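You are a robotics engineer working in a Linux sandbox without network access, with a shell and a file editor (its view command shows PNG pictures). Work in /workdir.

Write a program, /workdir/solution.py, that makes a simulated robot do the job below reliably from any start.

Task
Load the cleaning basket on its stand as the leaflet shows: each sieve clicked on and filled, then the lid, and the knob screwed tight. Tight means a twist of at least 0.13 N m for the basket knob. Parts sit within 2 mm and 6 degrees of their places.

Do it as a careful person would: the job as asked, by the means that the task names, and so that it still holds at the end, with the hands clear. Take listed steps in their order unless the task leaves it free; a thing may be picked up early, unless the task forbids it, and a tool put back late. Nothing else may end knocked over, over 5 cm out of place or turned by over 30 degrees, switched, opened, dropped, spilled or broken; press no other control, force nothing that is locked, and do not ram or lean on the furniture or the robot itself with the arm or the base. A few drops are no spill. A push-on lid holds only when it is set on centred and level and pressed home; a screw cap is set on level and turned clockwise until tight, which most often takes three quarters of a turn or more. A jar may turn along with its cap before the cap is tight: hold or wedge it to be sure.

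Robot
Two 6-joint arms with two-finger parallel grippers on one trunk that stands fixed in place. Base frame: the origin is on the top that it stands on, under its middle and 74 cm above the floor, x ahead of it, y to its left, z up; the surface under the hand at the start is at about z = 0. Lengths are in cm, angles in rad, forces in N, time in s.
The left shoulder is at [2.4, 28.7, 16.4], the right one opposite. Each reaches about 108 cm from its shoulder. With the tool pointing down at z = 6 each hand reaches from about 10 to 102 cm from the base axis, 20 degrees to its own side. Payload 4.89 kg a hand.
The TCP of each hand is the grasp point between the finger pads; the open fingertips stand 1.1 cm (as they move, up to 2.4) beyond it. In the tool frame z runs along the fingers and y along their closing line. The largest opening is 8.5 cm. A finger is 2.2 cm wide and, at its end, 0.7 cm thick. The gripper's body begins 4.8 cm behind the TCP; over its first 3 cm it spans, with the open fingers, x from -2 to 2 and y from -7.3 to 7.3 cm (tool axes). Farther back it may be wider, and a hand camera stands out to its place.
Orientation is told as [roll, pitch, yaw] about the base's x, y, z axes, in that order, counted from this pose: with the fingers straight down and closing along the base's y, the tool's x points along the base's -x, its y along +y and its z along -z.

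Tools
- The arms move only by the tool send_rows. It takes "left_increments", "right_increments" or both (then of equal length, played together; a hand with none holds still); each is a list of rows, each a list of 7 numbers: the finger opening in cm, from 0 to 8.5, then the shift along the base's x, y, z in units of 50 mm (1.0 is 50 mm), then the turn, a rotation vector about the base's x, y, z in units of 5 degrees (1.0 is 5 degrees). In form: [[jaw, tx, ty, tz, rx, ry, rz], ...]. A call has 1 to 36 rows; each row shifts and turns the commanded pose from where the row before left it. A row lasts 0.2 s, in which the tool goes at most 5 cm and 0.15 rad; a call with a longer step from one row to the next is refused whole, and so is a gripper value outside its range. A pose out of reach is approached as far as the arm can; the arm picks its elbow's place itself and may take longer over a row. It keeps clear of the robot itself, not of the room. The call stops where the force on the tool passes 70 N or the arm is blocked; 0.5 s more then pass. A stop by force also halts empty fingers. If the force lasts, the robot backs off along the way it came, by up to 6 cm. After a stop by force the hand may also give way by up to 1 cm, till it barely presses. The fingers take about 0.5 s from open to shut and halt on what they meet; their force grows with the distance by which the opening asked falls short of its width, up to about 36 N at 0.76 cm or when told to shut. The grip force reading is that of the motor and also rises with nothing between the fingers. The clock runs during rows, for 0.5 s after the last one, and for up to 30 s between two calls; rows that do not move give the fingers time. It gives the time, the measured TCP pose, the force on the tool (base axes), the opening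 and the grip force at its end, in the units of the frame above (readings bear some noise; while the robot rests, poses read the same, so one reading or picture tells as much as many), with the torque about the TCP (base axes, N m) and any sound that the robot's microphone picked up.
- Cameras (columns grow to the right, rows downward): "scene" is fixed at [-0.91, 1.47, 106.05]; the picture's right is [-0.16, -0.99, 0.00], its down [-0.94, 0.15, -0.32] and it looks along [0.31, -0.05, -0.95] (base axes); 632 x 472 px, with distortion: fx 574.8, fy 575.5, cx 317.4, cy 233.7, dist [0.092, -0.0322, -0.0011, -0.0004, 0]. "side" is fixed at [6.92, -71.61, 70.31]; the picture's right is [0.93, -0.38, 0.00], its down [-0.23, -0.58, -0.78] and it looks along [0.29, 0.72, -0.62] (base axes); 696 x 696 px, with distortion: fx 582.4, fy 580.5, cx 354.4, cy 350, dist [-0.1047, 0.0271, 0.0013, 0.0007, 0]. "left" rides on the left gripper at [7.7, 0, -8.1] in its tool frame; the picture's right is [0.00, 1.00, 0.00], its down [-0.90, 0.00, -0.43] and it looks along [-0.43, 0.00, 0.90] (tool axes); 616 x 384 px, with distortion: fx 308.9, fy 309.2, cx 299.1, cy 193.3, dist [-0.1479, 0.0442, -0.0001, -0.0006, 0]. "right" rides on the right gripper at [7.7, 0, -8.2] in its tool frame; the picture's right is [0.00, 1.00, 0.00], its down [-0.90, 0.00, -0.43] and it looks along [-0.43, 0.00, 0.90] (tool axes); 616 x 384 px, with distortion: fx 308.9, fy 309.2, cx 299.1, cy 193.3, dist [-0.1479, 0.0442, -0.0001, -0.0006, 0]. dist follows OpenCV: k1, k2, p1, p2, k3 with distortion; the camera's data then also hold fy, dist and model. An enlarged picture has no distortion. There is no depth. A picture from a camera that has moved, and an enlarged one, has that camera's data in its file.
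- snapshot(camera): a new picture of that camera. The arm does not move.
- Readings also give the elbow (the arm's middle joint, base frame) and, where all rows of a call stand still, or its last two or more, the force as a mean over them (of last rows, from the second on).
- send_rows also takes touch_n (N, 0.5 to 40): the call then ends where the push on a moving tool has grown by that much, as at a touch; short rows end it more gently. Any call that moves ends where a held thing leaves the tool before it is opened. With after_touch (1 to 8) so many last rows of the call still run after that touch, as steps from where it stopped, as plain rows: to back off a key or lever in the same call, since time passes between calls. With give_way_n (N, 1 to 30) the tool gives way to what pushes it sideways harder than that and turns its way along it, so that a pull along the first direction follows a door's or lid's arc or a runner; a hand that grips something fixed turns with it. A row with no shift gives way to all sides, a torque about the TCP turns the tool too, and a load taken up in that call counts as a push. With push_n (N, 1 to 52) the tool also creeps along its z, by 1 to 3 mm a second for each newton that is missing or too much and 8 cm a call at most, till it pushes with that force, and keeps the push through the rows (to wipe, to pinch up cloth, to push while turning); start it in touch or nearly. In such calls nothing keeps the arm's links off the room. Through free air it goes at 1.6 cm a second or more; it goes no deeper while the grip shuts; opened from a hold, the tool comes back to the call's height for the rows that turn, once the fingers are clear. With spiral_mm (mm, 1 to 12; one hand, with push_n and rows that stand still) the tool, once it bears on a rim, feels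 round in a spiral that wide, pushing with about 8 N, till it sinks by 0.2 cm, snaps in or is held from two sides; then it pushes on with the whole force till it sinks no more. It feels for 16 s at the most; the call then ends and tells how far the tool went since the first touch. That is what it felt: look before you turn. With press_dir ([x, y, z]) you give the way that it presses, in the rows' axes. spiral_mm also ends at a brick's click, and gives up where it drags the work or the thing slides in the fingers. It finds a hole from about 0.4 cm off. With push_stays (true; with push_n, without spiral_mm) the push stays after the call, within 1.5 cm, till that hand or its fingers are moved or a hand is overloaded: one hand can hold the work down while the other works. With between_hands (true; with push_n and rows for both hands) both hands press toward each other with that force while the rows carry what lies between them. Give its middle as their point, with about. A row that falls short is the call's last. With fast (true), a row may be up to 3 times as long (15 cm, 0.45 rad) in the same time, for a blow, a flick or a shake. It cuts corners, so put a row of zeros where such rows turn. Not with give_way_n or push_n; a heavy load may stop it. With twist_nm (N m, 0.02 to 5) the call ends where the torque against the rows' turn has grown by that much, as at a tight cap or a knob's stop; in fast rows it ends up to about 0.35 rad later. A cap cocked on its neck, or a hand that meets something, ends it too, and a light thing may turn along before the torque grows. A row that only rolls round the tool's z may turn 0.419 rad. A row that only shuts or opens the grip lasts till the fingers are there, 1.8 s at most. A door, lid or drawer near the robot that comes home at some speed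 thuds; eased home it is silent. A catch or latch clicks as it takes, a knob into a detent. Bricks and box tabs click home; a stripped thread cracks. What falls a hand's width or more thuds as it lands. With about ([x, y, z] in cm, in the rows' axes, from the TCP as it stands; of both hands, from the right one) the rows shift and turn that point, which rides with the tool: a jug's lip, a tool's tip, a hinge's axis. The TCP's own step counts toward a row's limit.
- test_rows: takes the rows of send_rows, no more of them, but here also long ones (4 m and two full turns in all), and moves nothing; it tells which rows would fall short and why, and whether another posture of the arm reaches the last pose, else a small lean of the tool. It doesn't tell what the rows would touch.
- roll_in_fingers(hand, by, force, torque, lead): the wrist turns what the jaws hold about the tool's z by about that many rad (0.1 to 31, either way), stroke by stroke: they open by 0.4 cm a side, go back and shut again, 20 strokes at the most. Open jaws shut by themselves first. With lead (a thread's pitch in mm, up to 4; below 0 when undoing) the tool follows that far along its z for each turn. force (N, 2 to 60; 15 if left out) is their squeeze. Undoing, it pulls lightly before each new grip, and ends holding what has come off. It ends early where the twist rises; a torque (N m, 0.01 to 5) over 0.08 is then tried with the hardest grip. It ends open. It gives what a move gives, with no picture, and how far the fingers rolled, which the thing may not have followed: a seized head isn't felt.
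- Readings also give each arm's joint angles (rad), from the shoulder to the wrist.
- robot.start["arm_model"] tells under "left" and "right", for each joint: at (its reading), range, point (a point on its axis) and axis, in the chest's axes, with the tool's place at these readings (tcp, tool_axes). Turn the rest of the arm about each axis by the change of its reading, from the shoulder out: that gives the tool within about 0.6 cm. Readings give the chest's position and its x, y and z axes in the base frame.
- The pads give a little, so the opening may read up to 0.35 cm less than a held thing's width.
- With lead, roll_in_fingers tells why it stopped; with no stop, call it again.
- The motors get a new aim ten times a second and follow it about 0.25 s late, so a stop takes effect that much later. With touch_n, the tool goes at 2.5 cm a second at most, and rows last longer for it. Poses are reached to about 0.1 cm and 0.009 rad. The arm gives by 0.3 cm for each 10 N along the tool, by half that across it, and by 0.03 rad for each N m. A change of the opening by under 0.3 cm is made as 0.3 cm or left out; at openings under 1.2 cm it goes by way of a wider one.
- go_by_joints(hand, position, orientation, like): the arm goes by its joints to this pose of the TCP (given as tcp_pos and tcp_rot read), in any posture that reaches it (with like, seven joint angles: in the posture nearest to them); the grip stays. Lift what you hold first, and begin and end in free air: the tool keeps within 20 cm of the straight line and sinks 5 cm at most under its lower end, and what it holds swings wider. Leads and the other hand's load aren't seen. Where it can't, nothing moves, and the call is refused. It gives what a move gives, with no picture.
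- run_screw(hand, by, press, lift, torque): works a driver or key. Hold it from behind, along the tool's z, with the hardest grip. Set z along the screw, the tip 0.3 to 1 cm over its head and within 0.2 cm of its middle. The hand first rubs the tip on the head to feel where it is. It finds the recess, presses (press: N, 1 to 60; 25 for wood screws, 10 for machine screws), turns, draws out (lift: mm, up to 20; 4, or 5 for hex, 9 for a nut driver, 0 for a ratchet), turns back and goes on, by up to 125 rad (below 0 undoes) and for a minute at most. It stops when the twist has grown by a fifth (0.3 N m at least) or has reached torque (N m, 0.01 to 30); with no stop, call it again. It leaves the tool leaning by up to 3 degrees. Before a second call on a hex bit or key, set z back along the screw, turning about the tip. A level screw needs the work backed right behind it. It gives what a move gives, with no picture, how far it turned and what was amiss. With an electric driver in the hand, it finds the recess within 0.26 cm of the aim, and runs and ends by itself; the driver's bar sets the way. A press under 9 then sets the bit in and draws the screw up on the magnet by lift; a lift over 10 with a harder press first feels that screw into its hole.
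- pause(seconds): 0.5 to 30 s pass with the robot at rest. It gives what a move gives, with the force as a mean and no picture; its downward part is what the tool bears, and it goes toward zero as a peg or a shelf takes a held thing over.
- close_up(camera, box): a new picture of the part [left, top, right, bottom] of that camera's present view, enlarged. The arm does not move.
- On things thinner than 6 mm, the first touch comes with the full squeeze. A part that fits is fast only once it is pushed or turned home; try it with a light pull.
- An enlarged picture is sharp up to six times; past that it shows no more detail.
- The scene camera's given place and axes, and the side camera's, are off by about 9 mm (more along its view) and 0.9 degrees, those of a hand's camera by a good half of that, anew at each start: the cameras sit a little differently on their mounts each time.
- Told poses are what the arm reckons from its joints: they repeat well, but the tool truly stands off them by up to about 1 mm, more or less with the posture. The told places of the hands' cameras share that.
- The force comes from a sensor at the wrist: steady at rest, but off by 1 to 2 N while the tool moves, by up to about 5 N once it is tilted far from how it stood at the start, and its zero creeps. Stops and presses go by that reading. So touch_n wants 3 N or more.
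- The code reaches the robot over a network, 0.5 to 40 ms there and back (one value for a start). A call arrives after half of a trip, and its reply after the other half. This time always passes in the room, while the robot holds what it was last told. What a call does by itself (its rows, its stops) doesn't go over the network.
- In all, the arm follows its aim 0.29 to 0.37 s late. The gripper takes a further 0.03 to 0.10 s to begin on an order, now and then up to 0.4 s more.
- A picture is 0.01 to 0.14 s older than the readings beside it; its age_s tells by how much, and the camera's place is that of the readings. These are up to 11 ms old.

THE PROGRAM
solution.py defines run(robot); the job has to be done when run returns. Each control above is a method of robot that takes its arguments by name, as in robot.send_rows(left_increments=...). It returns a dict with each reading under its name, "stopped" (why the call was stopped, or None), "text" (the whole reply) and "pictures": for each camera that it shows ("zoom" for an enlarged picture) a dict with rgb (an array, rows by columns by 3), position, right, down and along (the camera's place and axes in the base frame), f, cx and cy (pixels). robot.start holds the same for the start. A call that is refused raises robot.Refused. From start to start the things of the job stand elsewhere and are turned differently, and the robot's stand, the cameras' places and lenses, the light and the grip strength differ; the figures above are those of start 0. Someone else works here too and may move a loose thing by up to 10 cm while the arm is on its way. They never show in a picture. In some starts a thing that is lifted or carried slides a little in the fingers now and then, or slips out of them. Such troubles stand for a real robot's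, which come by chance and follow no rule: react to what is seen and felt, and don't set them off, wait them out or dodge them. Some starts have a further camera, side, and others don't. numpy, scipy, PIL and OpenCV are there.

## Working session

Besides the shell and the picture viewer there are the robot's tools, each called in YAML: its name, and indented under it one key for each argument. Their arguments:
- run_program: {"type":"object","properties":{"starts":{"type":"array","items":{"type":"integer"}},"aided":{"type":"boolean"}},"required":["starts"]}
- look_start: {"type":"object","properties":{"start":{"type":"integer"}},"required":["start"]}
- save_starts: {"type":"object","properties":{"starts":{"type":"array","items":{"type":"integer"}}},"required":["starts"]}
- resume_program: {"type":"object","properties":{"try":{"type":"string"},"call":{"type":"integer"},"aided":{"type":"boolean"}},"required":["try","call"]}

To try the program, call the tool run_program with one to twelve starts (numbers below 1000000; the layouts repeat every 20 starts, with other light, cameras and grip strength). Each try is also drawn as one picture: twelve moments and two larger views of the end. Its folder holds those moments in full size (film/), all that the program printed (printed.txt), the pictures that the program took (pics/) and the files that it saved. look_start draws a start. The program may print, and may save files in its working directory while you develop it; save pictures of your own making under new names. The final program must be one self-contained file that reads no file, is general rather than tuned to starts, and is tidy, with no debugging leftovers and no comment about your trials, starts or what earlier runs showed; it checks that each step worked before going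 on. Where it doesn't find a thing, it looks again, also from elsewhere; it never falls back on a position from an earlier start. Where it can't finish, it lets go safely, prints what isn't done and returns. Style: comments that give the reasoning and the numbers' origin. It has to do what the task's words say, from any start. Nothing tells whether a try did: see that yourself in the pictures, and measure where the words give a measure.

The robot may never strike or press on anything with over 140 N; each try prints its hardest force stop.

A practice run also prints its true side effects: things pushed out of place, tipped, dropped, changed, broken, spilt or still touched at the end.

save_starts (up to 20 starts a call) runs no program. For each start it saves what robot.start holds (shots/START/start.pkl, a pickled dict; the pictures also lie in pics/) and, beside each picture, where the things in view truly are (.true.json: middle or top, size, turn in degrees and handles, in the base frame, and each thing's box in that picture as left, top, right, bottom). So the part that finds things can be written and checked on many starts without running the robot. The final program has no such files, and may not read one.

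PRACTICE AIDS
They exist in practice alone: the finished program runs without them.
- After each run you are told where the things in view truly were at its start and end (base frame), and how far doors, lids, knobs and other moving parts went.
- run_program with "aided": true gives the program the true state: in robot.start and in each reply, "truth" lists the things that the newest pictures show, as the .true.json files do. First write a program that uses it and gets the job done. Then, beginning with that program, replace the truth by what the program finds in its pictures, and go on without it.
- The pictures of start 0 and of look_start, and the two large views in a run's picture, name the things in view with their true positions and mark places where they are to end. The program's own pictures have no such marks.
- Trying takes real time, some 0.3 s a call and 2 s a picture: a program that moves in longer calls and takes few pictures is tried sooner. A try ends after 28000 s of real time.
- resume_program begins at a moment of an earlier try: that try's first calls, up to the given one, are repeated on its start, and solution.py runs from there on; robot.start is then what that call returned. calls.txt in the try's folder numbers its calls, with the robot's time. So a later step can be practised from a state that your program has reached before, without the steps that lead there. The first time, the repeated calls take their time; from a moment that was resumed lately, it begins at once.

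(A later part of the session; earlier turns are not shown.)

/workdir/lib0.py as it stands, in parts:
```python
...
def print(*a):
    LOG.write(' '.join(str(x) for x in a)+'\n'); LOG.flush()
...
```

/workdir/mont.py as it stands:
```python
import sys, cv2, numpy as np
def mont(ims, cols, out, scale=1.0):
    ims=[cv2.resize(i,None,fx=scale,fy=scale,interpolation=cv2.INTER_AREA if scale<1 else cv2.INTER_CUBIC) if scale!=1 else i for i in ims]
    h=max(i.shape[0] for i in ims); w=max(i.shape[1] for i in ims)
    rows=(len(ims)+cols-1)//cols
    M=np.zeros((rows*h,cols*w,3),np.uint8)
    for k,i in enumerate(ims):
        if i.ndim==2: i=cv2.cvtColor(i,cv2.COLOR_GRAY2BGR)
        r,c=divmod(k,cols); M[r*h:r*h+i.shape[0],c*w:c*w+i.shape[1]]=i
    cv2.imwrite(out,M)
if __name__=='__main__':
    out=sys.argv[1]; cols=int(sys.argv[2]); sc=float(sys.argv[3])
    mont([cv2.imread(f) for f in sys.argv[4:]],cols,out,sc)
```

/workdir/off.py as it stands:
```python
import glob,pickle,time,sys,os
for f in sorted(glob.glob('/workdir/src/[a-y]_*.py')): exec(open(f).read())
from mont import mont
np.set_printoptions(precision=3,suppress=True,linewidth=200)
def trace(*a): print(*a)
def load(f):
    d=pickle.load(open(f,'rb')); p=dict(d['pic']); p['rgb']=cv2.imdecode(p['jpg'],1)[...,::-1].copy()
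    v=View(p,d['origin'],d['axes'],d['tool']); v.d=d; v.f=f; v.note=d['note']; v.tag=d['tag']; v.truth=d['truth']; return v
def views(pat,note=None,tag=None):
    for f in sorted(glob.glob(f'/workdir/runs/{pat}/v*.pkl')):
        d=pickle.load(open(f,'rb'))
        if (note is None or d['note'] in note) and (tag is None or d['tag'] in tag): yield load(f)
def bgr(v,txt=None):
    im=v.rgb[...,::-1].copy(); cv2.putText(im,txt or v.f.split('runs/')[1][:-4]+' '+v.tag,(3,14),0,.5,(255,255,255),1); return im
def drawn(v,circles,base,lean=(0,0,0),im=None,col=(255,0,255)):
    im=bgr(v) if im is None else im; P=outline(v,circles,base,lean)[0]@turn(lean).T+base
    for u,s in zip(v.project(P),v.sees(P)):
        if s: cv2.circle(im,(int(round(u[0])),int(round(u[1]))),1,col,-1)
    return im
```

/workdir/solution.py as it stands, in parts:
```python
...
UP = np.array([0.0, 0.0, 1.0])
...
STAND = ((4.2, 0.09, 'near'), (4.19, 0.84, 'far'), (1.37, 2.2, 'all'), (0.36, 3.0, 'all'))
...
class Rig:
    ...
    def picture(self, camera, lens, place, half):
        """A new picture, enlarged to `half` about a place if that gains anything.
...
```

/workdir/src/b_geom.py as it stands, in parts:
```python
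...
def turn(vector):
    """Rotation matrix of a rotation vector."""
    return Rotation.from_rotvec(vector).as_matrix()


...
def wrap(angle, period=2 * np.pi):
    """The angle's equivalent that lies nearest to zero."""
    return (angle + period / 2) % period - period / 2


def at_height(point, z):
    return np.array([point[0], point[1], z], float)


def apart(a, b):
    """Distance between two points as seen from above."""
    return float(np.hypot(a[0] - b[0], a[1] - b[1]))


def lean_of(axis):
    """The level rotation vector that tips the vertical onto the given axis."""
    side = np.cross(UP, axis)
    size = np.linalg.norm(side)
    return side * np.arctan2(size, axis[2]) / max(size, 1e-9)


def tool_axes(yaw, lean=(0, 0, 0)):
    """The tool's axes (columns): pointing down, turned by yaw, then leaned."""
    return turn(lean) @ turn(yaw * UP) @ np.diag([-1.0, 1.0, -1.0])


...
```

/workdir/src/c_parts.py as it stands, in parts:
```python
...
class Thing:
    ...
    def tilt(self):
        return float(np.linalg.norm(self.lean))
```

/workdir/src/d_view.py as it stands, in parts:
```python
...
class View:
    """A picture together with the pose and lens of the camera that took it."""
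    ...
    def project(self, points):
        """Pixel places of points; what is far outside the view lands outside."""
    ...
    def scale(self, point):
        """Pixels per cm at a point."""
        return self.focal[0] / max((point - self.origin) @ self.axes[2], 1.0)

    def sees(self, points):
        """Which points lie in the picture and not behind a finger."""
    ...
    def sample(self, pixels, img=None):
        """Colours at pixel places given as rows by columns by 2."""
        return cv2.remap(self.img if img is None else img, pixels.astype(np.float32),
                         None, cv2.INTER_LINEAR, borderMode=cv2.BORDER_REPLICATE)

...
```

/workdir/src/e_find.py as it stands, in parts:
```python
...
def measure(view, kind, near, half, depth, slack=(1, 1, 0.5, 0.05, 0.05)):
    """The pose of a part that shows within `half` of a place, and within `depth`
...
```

```bash
cd /workdir; ls src; cat src/e_find.py; for r in 009 010; do echo == $r; sed -n '/^def run/,$p' runs/${r}_start4/solution.py; cut -c1-230 runs/${r}_start4/log.txt | head -24; done; grep -n -i "snap" runs/008_start4/log.txt | cut -c1-330 | head
```

```text
a_head.py
b_geom.py
c_parts.py
d_view.py
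e_find.py
f_hand.py


def bearing_of(view, kind, base, lean):
    """How a part is turned about its axis, and how well its marks match then."""
    angles = np.radians(np.arange(0, 360, 0.5))
    spins = turn(lean) @ turn(angles[:, None] * UP)
    points, tangents = (np.einsum('aij,nj->ani', spins, part) for part in kind.marks)
    points = points + base
    shown, seen = (part.reshape(kind.folds, -1, part.shape[1]).sum((0, 2))
                   for part in (view.edginess(points, tangents), view.sees(points)))
    score = gaussian_filter1d(shown / np.maximum(seen, points.shape[1]), 2, mode='wrap')
    return float(angles[score.argmax()]), float(score.max())


def measure(view, kind, near, half, depth, slack=(1, 1, 0.5, 0.05, 0.05)):
    """The pose of a part that shows within `half` of a place, and within `depth`
    of its height.  Its size in the picture tells how far off it is."""
    sight = near + kind.height / 2 * UP - view.origin
    # Each step changes that size by 1.3 %, which is what an edge's width allows.
    steps = int(np.ceil(depth / (0.013 * abs(sight[2]))))
    pitch = max(0.05 if kind.radius < 3 else 0.07, half / 60)
    places = [found for rise in np.linspace(-depth, depth, 2 * steps + 1)
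              for found in detect(view, kind.circles, near + sight * rise / sight[2], half, pitch, 0.05)[:1]]
    places.sort(key=lambda found: -found[0])
    fits = [fit(view, kind.circles, place, slack) for _, place in places[:3]]
    base, lean, match = max(fits, key=lambda found: found[2], default=(near, LEVEL, 0.0))
    bearing = bearing_of(view, kind, base, lean)[0] if kind.marks else 0.0
    return Thing(kind, base, lean, bearing, match)


def off_colour(view, thing):
    """How far a part's colour is from that of its kind; brightness doesn't count."""
    radius, height, *tint = thing.kind.tint
    ring = (radius * heading(np.arange(40) * np.pi / 20) + height * UP) @ turn(thing.lean).T
    red, green, blue = np.log(view.colour(thing.base + ring) + 3)
    return float(np.hypot(red - green - tint[0], blue - green - tint[1]))


def recognise(view, kinds, near, half, depth):
    """The part, of one of these kinds, that shows near a place, or None."""
    things = [measure(view, kind, near, half, depth) for kind in kinds]
    best = max(things, key=lambda thing: thing.match - 0.25 * off_colour(view, thing))
    trace('      recognise', near, [(t.kind.name[:6], round(t.match, 2), round(off_colour(view, t), 2)) for t in things], best.base)
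    return best if best.match > 0.45 and off_colour(view, best) < 0.55 else None
== 009
def run(robot):
    a=A(robot); R=H(a,'right'); v=np.array; Z=v([0,0,1.]); R.jaw=0; h='right'
    R.grip(0,3,push_n=5)
    print([l for l in a.last['text'].split('\n') if 'allow' in l])
    for s in range(8):
        for i in range(6 if s==0 else 12):
            r=a.send(h,[[0,0,0,0,0,0,-0.2/np.radians(5)]]*2,push_n=4,twist_nm=0.12); R.pr('turn')
            if r['stopped']: break
        if r['stopped']: break
        R.grip(3.4); a.send(h,[[3.4,0,0,0.01,0,0,0.4/np.radians(5)]]*12); R.pr('back'); R.grip(0)
    a.last=robot.pause(seconds=0.5); R.pr('pause')
    for i in range(8):
        a.send(h,[[0,0,0,0,0,0,-0.01/np.radians(5)]]+[[0,0,0,0,0,0,0]]*2); R.pr('creep')
        if a.last['right_wrist_torque'][2]>0.2: break
    R.grip(3.6); R.sync(); R.go(R.p+8*Z); a.snap('right','end')
grip 356.9 [30.5, -0.02, 14.2] [-0.002, 0.002, 0.0] F [-0.2, -0.3, 5.2] T [-0.14, 0.15, 0.01] w 2.67 32.7 [] []
["right joints allow a turn about the tool's z of: [2.269, -3.665]"]
turn 358.0 [30.5, -0.02, 14.19] [-0.002, 0.0, -0.4] F [0.5, -0.2, 2.9] T [-0.06, 0.17, 0.03] w 2.67 32.9 [] []
turn 359.1 [30.5, -0.03, 14.18] [-0.002, 0.0, -0.796] F [0.7, 0.8, 3.1] T [-0.22, 0.18, 0.03] w 2.67 32.1 [] []
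turn 360.3 [30.5, -0.03, 14.18] [-0.002, 0.0, -1.195] F [1.4, 0.0, 2.7] T [-0.1, 0.3, 0.05] w 2.67 33.1 [] []
turn 361.4 [30.5, -0.03, 14.17] [-0.002, -0.002, -1.597] F [0.4, 0.1, 2.7] T [-0.13, 0.13, 0.04] w 2.67 33.0 [] []
turn 362.5 [30.49, -0.03, 14.16] [-0.002, -0.002, -1.997] F [0.2, -1.0, 5.3] T [-0.06, 0.2, 0.04] w 2.67 32.6 [] []
turn 363.6 [30.51, -0.05, 14.16] [-0.003, 0.0, -2.3] F [-1.4, 4.0, 3.2] T [-0.2, 0.25, 0.04] w 2.67 33.0 ['right hand out of reach, approached as far as the arm can: row 2 (row 2: joint 6 at its end (1 is at the shoulder); short b
grip 366.1 [30.49, -0.04, 14.16] [-0.002, 0.0, -2.302] F [1.8, 0.9, 0.7] T [-0.14, 0.25, 0.01] w 3.36 0.1 [] []
back 369.2 [30.47, -0.06, 14.63] [0.002, -0.001, 2.487] F [1.6, 0.2, 0.3] T [-0.02, 0.22, -0.01] w 3.36 0.0 [] []
grip 370.5 [30.49, 0.03, 14.82] [0.002, -0.001, 2.489] F [0.1, 0.7, 6.9] T [-0.17, 0.24, -0.01] w 0.0 22.6 [] []
turn 371.6 [30.5, -0.01, 14.83] [0.0, -0.001, 2.096] F [1.0, 0.8, 3.7] T [-0.11, 0.18, 0.03] w 0.0 22.4 [] []
turn 372.7 [30.53, 0.01, 14.82] [-0.002, 0.0, 1.691] F [1.7, 1.1, 3.0] T [-0.18, 0.23, 0.02] w 0.0 23.0 [] []
turn 373.8 [30.54, 0.01, 14.82] [-0.005, 0.0, 1.293] F [3.3, 1.1, 2.8] T [-0.19, 0.21, 0.01] w 0.0 23.2 [] []
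turn 374.9 [30.58, -0.01, 14.82] [-0.007, 0.0, 0.899] F [1.6, 0.4, 2.5] T [-0.14, 0.26, 0.02] w 0.0 22.9 [] []
turn 376.0 [30.55, 0.0, 14.82] [-0.005, 0.0, 0.497] F [0.6, 0.1, 2.9] T [-0.08, 0.16, 0.02] w 0.0 23.1 [] []
turn 377.2 [30.57, -0.02, 14.81] [0.0, 0.0, 0.092] F [1.5, 0.5, 3.3] T [-0.17, 0.16, 0.01] w 0.0 22.4 [] []
turn 378.4 [30.54, -0.01, 14.8] [0.0, 0.0, -0.304] F [0.4, -0.8, 5.4] T [-0.06, 0.18, 0.03] w 0.0 22.6 [] []
turn 379.5 [30.55, -0.02, 14.79] [0.0, -0.002, -0.707] F [0.9, -0.3, 5.7] T [-0.17, 0.24, 0.02] w 0.0 23.3 [] []
turn 380.7 [30.56, -0.03, 14.79] [0.0, -0.002, -1.107] F [0.6, 0.9, 3.2] T [-0.19, 0.16, 0.01] w 0.0 22.9 [] []
turn 381.8 [30.5, 0.0, 14.79] [0.002, -0.002, -1.503] F [1.5, 0.9, 2.7] T [-0.18, 0.04, 0.01] w 0.0 23.2 [] []
turn 382.9 [30.51, 0.0, 14.78] [0.002, -0.002, -1.909] F [0.0, -0.2, 5.8] T [-0.1, 0.16, 0.02] w 0.0 22.5 [] []
turn 384.0 [30.56, -0.07, 14.79] [-0.009, 0.002, -2.295] F [1.3, 2.6, 3.7] T [-0.15, 0.14, 0.01] w 0.0 22.5 [] []
grip 385.5 [30.59, -0.08, 14.63] [-0.007, 0.002, -2.302] F [0.7, 1.2, -0.1] T [-0.17, 0.11, 0.01] w 3.39 0.1 [] []
== 010
def run(robot):
    a=A(robot); R=H(a,'right'); v=np.array; Z=v([0,0,1.]); R.jaw=0; h='right'; U=1/np.radians(5)
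    t0=time.time()
    n=5
    for s in range(9):
        r=a.send(h,[[0,0,0,0,0,0,-0.4*U]]*n,push_n=3,twist_nm=0.1); R.pr('turn')
        if r['stopped']: break
        n=13
        z=a.last['right_tcp_pos'][2]
        a.send(h,[[3.5,0,0,0,0,0,0]]+[[3.5,0,0,0,0,0,0.4*U]]*n+[[0,0,0,0,0,0,0]]); R.pr('back')
    a.last=robot.pause(seconds=0.5); R.pr('pause')
    for i in range(14):
        a.send(h,[[0,0,0,0,0,0,-0.02*U]]+[[0,0,0,0,0,0,0]]*2); R.pr('creep')
        if a.last['right_wrist_torque'][2]>0.21: break
    R.grip(3.6); R.sync(); R.go(R.p+8*Z); a.snap('right','end')
    print(time.time()-t0)
turn 357.6 [30.49, -0.03, 14.17] [-0.001, 0.0, -1.999] F [1.2, 0.1, 0.4] T [-0.02, 0.17, 0.04] w 2.67 33.0 [] []
back 362.5 [30.49, -0.03, 14.17] [-0.002, 0.0, -3.082] F [1.4, -0.1, 0.6] T [-0.15, 0.17, 0.02] w 2.67 33.2 [] []
turn 366.2 [30.49, -0.04, 14.08] [-0.003, -0.002, -2.005] F [1.2, -0.3, 3.0] T [-0.07, 0.2, 0.04] w 2.67 33.1 [] []
back 370.7 [30.48, -0.03, 14.03] [0.0, -0.004, -3.081] F [1.2, 0.5, 0.8] T [-0.17, 0.18, 0.01] w 2.67 32.7 [] []
turn 374.4 [30.5, -0.03, 13.94] [-0.002, 0.0, -2.002] F [0.6, 0.0, 2.9] T [-0.08, 0.18, 0.04] w 2.67 32.5 [] []
back 378.9 [30.48, -0.03, 13.9] [-0.002, -0.002, -3.079] F [0.6, -0.2, 0.3] T [-0.05, 0.1, 0.01] w 2.67 32.4 [] []
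turn 382.6 [30.5, -0.04, 13.8] [-0.004, -0.002, -2.002] F [0.9, 0.4, 3.4] T [-0.19, 0.21, 0.02] w 2.67 33.2 [] []
back 387.1 [30.49, -0.03, 13.77] [0.0, -0.004, -3.079] F [1.6, 0.6, 1.0] T [-0.11, 0.24, -0.01] w 2.67 33.3 [] []
turn 391.4 [30.47, -0.04, 13.69] [0.0, 0.0, -2.004] F [1.1, 0.4, 3.9] T [-0.12, 0.17, 0.03] w 2.67 32.4 [] []
back 395.9 [30.45, -0.02, 13.65] [-0.002, -0.001, -3.081] F [0.8, 0.5, 0.7] T [-0.11, 0.11, 0.01] w 2.67 32.9 [] []
turn 399.6 [30.47, -0.05, 13.57] [-0.004, -0.004, -2.0] F [0.8, -2.5, 3.6] T [-0.22, 0.29, 0.02] w 2.67 32.7 [] []
back 404.5 [30.46, -0.02, 13.54] [0.002, 0.0, -3.082] F [2.3, -1.1, 0.7] T [-0.14, 0.25, 0.03] w 2.67 32.7 [] []
turn 408.2 [30.48, -0.03, 13.45] [0.0, -0.002, -2.002] F [1.1, -0.1, 2.3] T [-0.07, 0.2, 0.03] w 2.67 32.6 [] []
back 412.8 [30.46, -0.02, 13.4] [-0.002, -0.002, -3.082] F [0.9, 0.1, 0.8] T [-0.07, 0.11, 0.02] w 2.67 33.0 [] []
turn 416.3 [30.5, -0.04, 13.31] [-0.005, -0.002, -1.54] F [1.8, 1.8, 0.7] T [-0.19, 0.23, -0.04] w 2.61 32.6 ['stopped in row 13 (right hand): the torque grew by the amount asked; the commanded pose is now the measured one'] []
pause 417.3 [30.5, -0.04, 13.31] [-0.005, -0.002, -1.451] F [0.7, 0.8, 0.3] T [-0.07, 0.09, -0.02] w 2.61 33.0 [] []
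creep 418.6 [30.5, -0.04, 13.31] [-0.005, -0.002, -1.464] F [0.2, 0.8, 0.3] T [-0.11, 0.01, 0.08] w 2.61 32.8 [] []
creep 419.9 [30.5, -0.04, 13.31] [-0.005, -0.001, -1.486] F [0.3, 0.7, 0.6] T [-0.1, 0.04, 0.07] w 2.61 32.6 [] []
creep 421.3 [30.5, -0.04, 13.31] [-0.005, -0.002, -1.506] F [1.1, 1.2, 0.6] T [-0.17, 0.13, 0.08] w 2.61 32.8 [] []
creep 422.6 [30.5, -0.04, 13.31] [-0.005, -0.001, -1.525] F [1.1, 1.1, 0.7] T [-0.16, 0.15, 0.09] w 2.61 32.6 [] []
creep 423.9 [30.5, -0.04, 13.31] [-0.005, -0.002, -1.544] F [1.3, 1.3, 0.7] T [-0.18, 0.17, 0.08] w 2.61 33.3 [] []
creep 425.2 [30.5, -0.04, 13.31] [-0.004, -0.002, -1.569] F [0.9, 1.8, 1.0] T [-0.25, 0.11, 0.09] w 2.61 32.6 [] []
creep 426.5 [30.5, -0.04, 13.31] [-0.004, -0.002, -1.584] F [0.6, 1.6, 0.8] T [-0.23, 0.08, 0.11] w 2.61 32.9 [] []
creep 427.8 [30.5, -0.04, 13.31] [-0.004, -0.001, -1.609] F [1.2, 1.0, 0.8] T [-0.14, 0.15, 0.1] w 2.61 33.0 [] []
29:press 31.2 [30.55, -0.03, 6.92] [-0.002, 0.002, -0.139] F [-4.1, 3.9, 22.6] T [0.06, 0.18, 0.0] w 1.36 2.5 ['heard: snap'] [('heard', 'snap')]
122:grip 148.2 [30.6, -0.05, 9.23] [0.002, 0.0, 0.103] F [-6.7, 7.5, 35.1] T [0.12, 0.12, 0.0] w 0.99 7.5 ['heard: snap'] [('heard', 'snap')]
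129:heard: snap
203:grip 242.3 [30.65, -0.09, 11.56] [0.002, -0.005, 1.049] F [-3.2, 5.2, 34.7] T [0.22, 0.17, -0.02] w 0.87 4.2 ['heard: snap'] [('heard', 'snap')]
210:heard: snap
```

```bash
cd /workdir; cat >> src/b_geom.py <<'E'


class Pose(NamedTuple):
    """Where the TCP is, and how the tool is turned and leaned there."""
    place: np.ndarray
    yaw: float = 0.0
    lean: np.ndarray = LEVEL

    @property
    def axes(self):
        return tool_axes(self.yaw, self.lean)

    @property
    def leaning(self):
        return np.linalg.norm(self.lean) > 0.1

    def at(self, place):
        return self._replace(place=place)

    def back(self, distance):
        """This pose drawn back along the fingers."""
        return self.at(self.place - distance * self.axes[:, 2])

    def above(self, height):
        """This pose raised to at least a height."""
        return self.at(at_height(self.place, max(self.place[2], height)))
E
sed -i 's/def tool_axes(yaw, lean=(0, 0, 0)):/def tool_axes(yaw, lean=LEVEL):/' src/b_geom.py
cat > src/f_hand.py <<'E'


# ---------------------------------------------------------------------- arms

class Setback(Exception):
    """A step went wrong in a way that a fresh attempt may put right."""


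class Rig:
    """The robot, its latest readings and what it has heard."""

    def __init__(self, robot):
        self.robot = robot
        self.readings = dict(robot.start)
        self.heard = ''

    def call(self, name, **arguments):
        reply = getattr(self.robot, name)(**arguments)
        self.readings.update(reply)
        self.heard += f" {reply.get('heard') or ''}"
        return reply


def told_pose(picture):
    """A camera's place and axes as told with its picture."""
    u, _, vt = np.linalg.svd(np.array([picture['right'], picture['down'], picture['along']], float))
    return np.array(picture['position'], float), u @ vt


class Hand:
    """One arm with its gripper and its camera."""

    STEP, TWIST = 4.5, 0.14  # per row; the robot allows 5 cm and 0.15 rad
    CRUISE = 16.0            # at this height the tips pass 2 cm over the full basket

    def __init__(self, rig, side):
        self.rig, self.side = rig, side
        self.sign = 1 if side == 'left' else -1
        self.jaw = 8.5
        self.plain = rig.robot.start['pictures'][side]
        origin, axes = told_pose(self.plain)
        self.eye = (origin - self.pos) @ self.axes  # the camera in the tool frame
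        self.eye_axes = axes @ self.axes
        self.stand = None  # each arm has its own small errors, so its own reckoning of it

    def read(self, name):
        return np.array(self.rig.readings[f'{self.side}_{name}'], float)

    @property
    def pos(self):
        return self.read('tcp_pos')

    @property
    def axes(self):
        return Rotation.from_euler('xyz', self.read('tcp_rot')).as_matrix() @ tool_axes(0)

    @property
    def pose(self):
        lean = lean_of(-self.axes[:, 2])
        back = turn(-lean) @ self.axes[:, 0]
        middle = self.easy_yaw(self.pos)
        return Pose(self.pos, middle + wrap(np.arctan2(-back[1], -back[0]) - middle), lean)

    @property
    def width(self):
        return float(self.read('grip_width'))

    def easy_yaw(self, place):
        """The yaw at which the wrist is mid-range: the bearing from the shoulder."""
        return float(np.arctan2(place[1] - 28.7 * self.sign, max(place[0] - 2.4, 3.0)))

    def row(self, shift=LEVEL, twist=LEVEL):
        return [float(self.jaw), *(float(value) / 5 for value in shift),
                *(float(np.degrees(value)) / 5 for value in twist)]

    def rows(self, poses, step=STEP, twist=TWIST):
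        """Rows that lead from the measured pose through the given ones."""
        rows = []
        for start, end in zip([self.pose, *poses], poses):
            leg = end.place - start.place
            first, last = np.r_[start.yaw, start.lean], np.r_[end.yaw, end.lean]
            count = int(np.ceil(max(np.linalg.norm(leg) / step, np.linalg.norm(last - first) / twist)))
            frames = [tool_axes(angles[0], angles[1:]) for angles in np.linspace(first, last, count + 1)]
            rows += [self.row(leg / count, Rotation.from_matrix(b @ a.T).as_rotvec())
                     for a, b in zip(frames, frames[1:])]
        return rows

    def send(self, rows, **options):
        for first in range(0, len(rows), 36):
            reply = self.rig.call('send_rows', **{f'{self.side}_increments': rows[first:first + 36]},
                                  **options)
            if reply['stopped']:
                break
        return reply

    def reaches(self, poses):
        """Whether the arm can follow these poses; nothing moves."""
        reply = self.rig.robot.test_rows(**{f'{self.side}_increments': self.rows(poses, 30.0, 0.8)})
        return f'{self.side} hand would fall short' not in reply

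    def go(self, *poses, step=STEP):
        """Move through free air, and come to rest so that a picture is sharp."""
        stopped = self.send(self.rows(poses, step) + [self.row()])['stopped']
        if stopped or np.linalg.norm(self.pos - poses[-1].place) > 0.6:
            raise Setback(f"the {self.side} hand did not arrive ({stopped or 'out of reach'})")

    def route(self, goal):
        """Poses that take the empty hand over everything to a goal.  It turns at a
        gate in the open, since near its own shoulder the arm cannot."""
        here = self.pose.above(self.CRUISE)
        if apart(here.place, goal.place) < 8 and not (here.leaning or goal.leaning):
            return [here, goal.above(self.CRUISE), goal]
        gate = np.array([28.0, 10.0 * self.sign, max(self.CRUISE, min(here.place[2], goal.place[2]))])
        return [here, *([here.at(gate)] if here.leaning else []), goal.at(gate), goal.above(self.CRUISE), goal]

    def travel(self, goal):
        self.go(*self.route(goal))

    def settle(self, goal):
        """Work off the millimetre by which a move misses its goal."""
        for _ in range(3):
            miss = goal.place - self.pos
            if np.abs(miss).max() < 0.035:
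                break
            self.send([self.row(0.7 * miss)])

    def feel(self, goal, step, force):
        """Move to a goal but stop at a touch; tells by how much it fell short."""
        stopped = self.send(self.rows([goal], step) + [self.row()], touch_n=force)['stopped']
        return float(np.linalg.norm(goal.place - self.pos)) if stopped else 0.0

    def grip(self, opening):
        self.jaw = opening
        self.send([self.row()] * 2)

    def view(self, picture):
        return View(picture, self.pos + self.axes @ self.eye, self.eye_axes @ self.axes.T,
                    (self.pos, self.axes, self.width))

    def look(self, place=None, half=None):
        """A view from this hand's camera, enlarged to `half` about a place if given."""
        if place is not None:
            lens = self.view(self.plain)
            middle, reach = lens.project(place), half * lens.scale(place)
            low = np.clip(middle - reach, 0, lens.size - 8)
            high = np.clip(middle + reach, low + 8, lens.size)
            if np.max((high - low) / lens.size) < 0.9:
                box = [int(value) for value in (*low, *high)]
                return self.view(self.rig.call('close_up', camera=self.side, box=box)['pictures']['zoom'])
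        return self.view(self.rig.call('snapshot', camera=self.side)['pictures'][self.side])

    def calibrate(self, guess):
        """Find how the camera really sits on the hand, and where the stand is.

        The stand is fixed, so it must come out at one place from every pose.
        Turning the hand brings out the camera's offset, and changing the height
        and the side its tilt.  Returns the bearing of the stand's screws."""
        sights = []
        self.travel(Pose(guess + 20 * UP))
        for offset, yaw in (((0, 0, 20), 0), ((3, 7, 14), 0), ((3, -7, 14), 0),
                            ((0, 0, 9), -1.2), ((0, 0, 9), 1.2), ((0, 0, 9), 0)):
            self.go(Pose(guess + offset, yaw))
            view = self.look(guess + UP, 6.5 if sights else 8.0)
            stand = measure(view, STAND, guess, 2.0 if sights else 3.5, 1.8, (1, 1, 1, 0.02, 0.02))
            if stand.match > 0.5:
                sights.append((self.pos, self.axes, view.axes @ (stand.base - view.origin)))
                guess = at_height(stand.base, 0) if len(sights) == 1 else guess
            elif not sights:
                break
        if len(sights) < 5:
            raise Setback(f'the {self.side} camera did not make out the stand')

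        def misses(x):
            axes = turn(x[3:6]) @ self.eye_axes
            off = [tcp + tool @ (self.eye + x[:3] + local @ axes) - at_height(x[6:], 0)
                   for tcp, tool, local in sights]
            # A sight is good to 0.03 cm; a mount is off by about 0.7 cm and 0.01 rad.
            return np.r_[np.concatenate(off) / 0.03, x[:3] / 0.7, x[3:6] / 0.01]

        x = least_squares(misses, np.r_[np.zeros(6), guess[:2]], loss='soft_l1').x
        trace('calibrated', self.side, x, np.abs(misses(x)[:-6].reshape(-1, 3)).max(0) * 0.03)
        self.eye, self.eye_axes = self.eye + x[:3], turn(x[3:6]) @ self.eye_axes
        stand = measure(self.look(guess + UP, 6.5), STAND, at_height(x[6:], 0), 0.5, 0.2)
        if stand.match < 0.5 or apart(stand.base, x[6:]) > 0.15:
            raise Setback(f'the {self.side} camera did not agree with itself')
        self.stand = at_height(x[6:], 0)
        return stand.bearing
E
cat > t10.py <<'E'
from off import *
RM={f:(o,a) for f,o,a in pickle.load(open('remount.pkl','rb'))}
ims=[]
ticks=np.arange(5,55,.4),np.arange(-45,45,.4)
G=np.stack([*np.meshgrid(*ticks,indexing='ij'),np.zeros((len(ticks[0]),len(ticks[1])))],-1)
for run in sorted(glob.glob('runs/014_*')):
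    for v in views(run[5:],note=['survey','tile']):
        if not v.dist[0] or v.tool[0][0]>25 or v.tool[0][2]<34: continue
        flat=v.sample(v.project(G),cv2.GaussianBlur(v.img,(0,0),.8)); k=np.ones((3,3))
        rng=cv2.morphologyEx(flat,cv2.MORPH_GRADIENT,k).max(-1); bare=(rng<11)&v.sees(G)
        d=distance_transform_edt(np.pad(bare,1))[1:-1,1:-1]*.4
        im=((flat/16)**2)[...,::-1].clip(0,255).astype(np.uint8); im[~bare]=im[~bare]*.5+[0,0,120]; im[d>4]=[200,120,0]; im[d>7]=[255,220,0]
        ims.append(cv2.resize(im[::-1,::-1],None,fx=2,fy=2,interpolation=0))
print(len(ims)); mont(ims[:20],4,'v/a.png')
E
python t10.py
python - <<'E'
import json,glob,numpy as np
for i in range(20):
    T={}
    for f in glob.glob(f'/workdir/shots/{i}/pics/*.true.json'):
        j=json.load(open(f)); j=j if isinstance(j,list) else j.get('things',j)
        for t in j: T[t['name'],tuple(t['centre'])]=t
    print(i,' '.join(f"{n.split()[0][:3] if 'knob' not in n else 'kn'}({c[0]:.0f},{c[1]:.0f})" for (n,c) in sorted(T) if any(w in n for w in('sieve','lid','knob','steel','stand'))))
E
```

```text
16
0 kn(49,-22) blu(42,15) emp(19,-27) emp(21,-22) emp(23,-16) gau(43,-2) red(26,16) yel(33,33)
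1 kn(45,-30) blu(40,18) emp(22,-28) emp(24,-22) emp(26,-16) gau(44,2) red(16,1) yel(35,34)
2 kn(22,-4) blu(42,16) emp(30,-15) emp(31,-21) emp(32,-28) gau(40,-1) red(21,14) yel(36,31)
3 kn(17,-3) blu(39,10) emp(22,-20) emp(23,-26) emp(24,-32) gau(38,-4) red(22,8) yel(9,23)
4 kn(7,-18) blu(44,20) emp(29,-28) emp(30,-22) emp(31,-16) gau(43,6) red(28,14) yel(30,35)
5 kn(25,3) blu(44,17) emp(24,-24) emp(26,-18) emp(27,-12) gau(43,1) red(28,18) yel(36,38)
6 kn(36,-9) blu(43,15) emp(11,-22) emp(15,-17) emp(19,-12) gau(45,1) red(20,14) yel(37,31)
7 kn(20,-4) blu(42,16) emp(33,-25) emp(33,-19) emp(34,-13) gau(44,-0) red(22,14) yel(44,36)
8 kn(47,-29) blu(42,8) emp(24,-39) emp(25,-33) emp(26,-27) gau(44,-8) red(16,-2) yel(43,24)
9 kn(21,-5) blu(39,10) emp(26,-30) emp(29,-35) emp(32,-41) gau(38,-9) red(19,8) yel(18,26)
10 kn(19,-8) blu(40,26) emp(17,-19) emp(18,-25) emp(20,-31) gau(39,1) red(14,10) yel(19,28)
11 kn(20,3) blu(42,15) emp(12,-19) emp(16,-14) emp(19,-10) gau(43,-8) red(17,14) yel(43,29)
12 kn(44,-26) blu(45,16) emp(10,-11) emp(14,-16) emp(18,-21) gau(43,2) red(25,12) yel(34,33)
13 kn(7,-21) blu(37,11) emp(26,-32) emp(26,-26) emp(26,-20) gau(16,7) red(35,28) yel(12,26)
14 kn(39,-22) blu(40,21) emp(18,-27) emp(20,-21) emp(22,-15) gau(42,4) red(19,10) yel(23,24)
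15 kn(27,-1) blu(40,9) emp(16,-24) emp(18,-30) emp(20,-36) gau(44,-9) red(16,-3) yel(27,24)
16 kn(12,-15) blu(39,11) emp(24,-19) emp(24,-25) emp(24,-32) gau(38,-5) red(19,10) yel(18,28)
17 kn(49,-28) blu(42,16) emp(22,-16) emp(23,-22) emp(23,-29) gau(40,-1) red(18,10) yel(22,27)
18 kn(44,-13) blu(41,21) emp(23,-26) emp(25,-20) emp(27,-14) gau(44,-2) red(19,9) yel(23,40)
19 kn(46,-19) blu(43,18) emp(19,-25) emp(22,-20) emp(25,-15) gau(43,1) red(16,15) yel(25,39)
```

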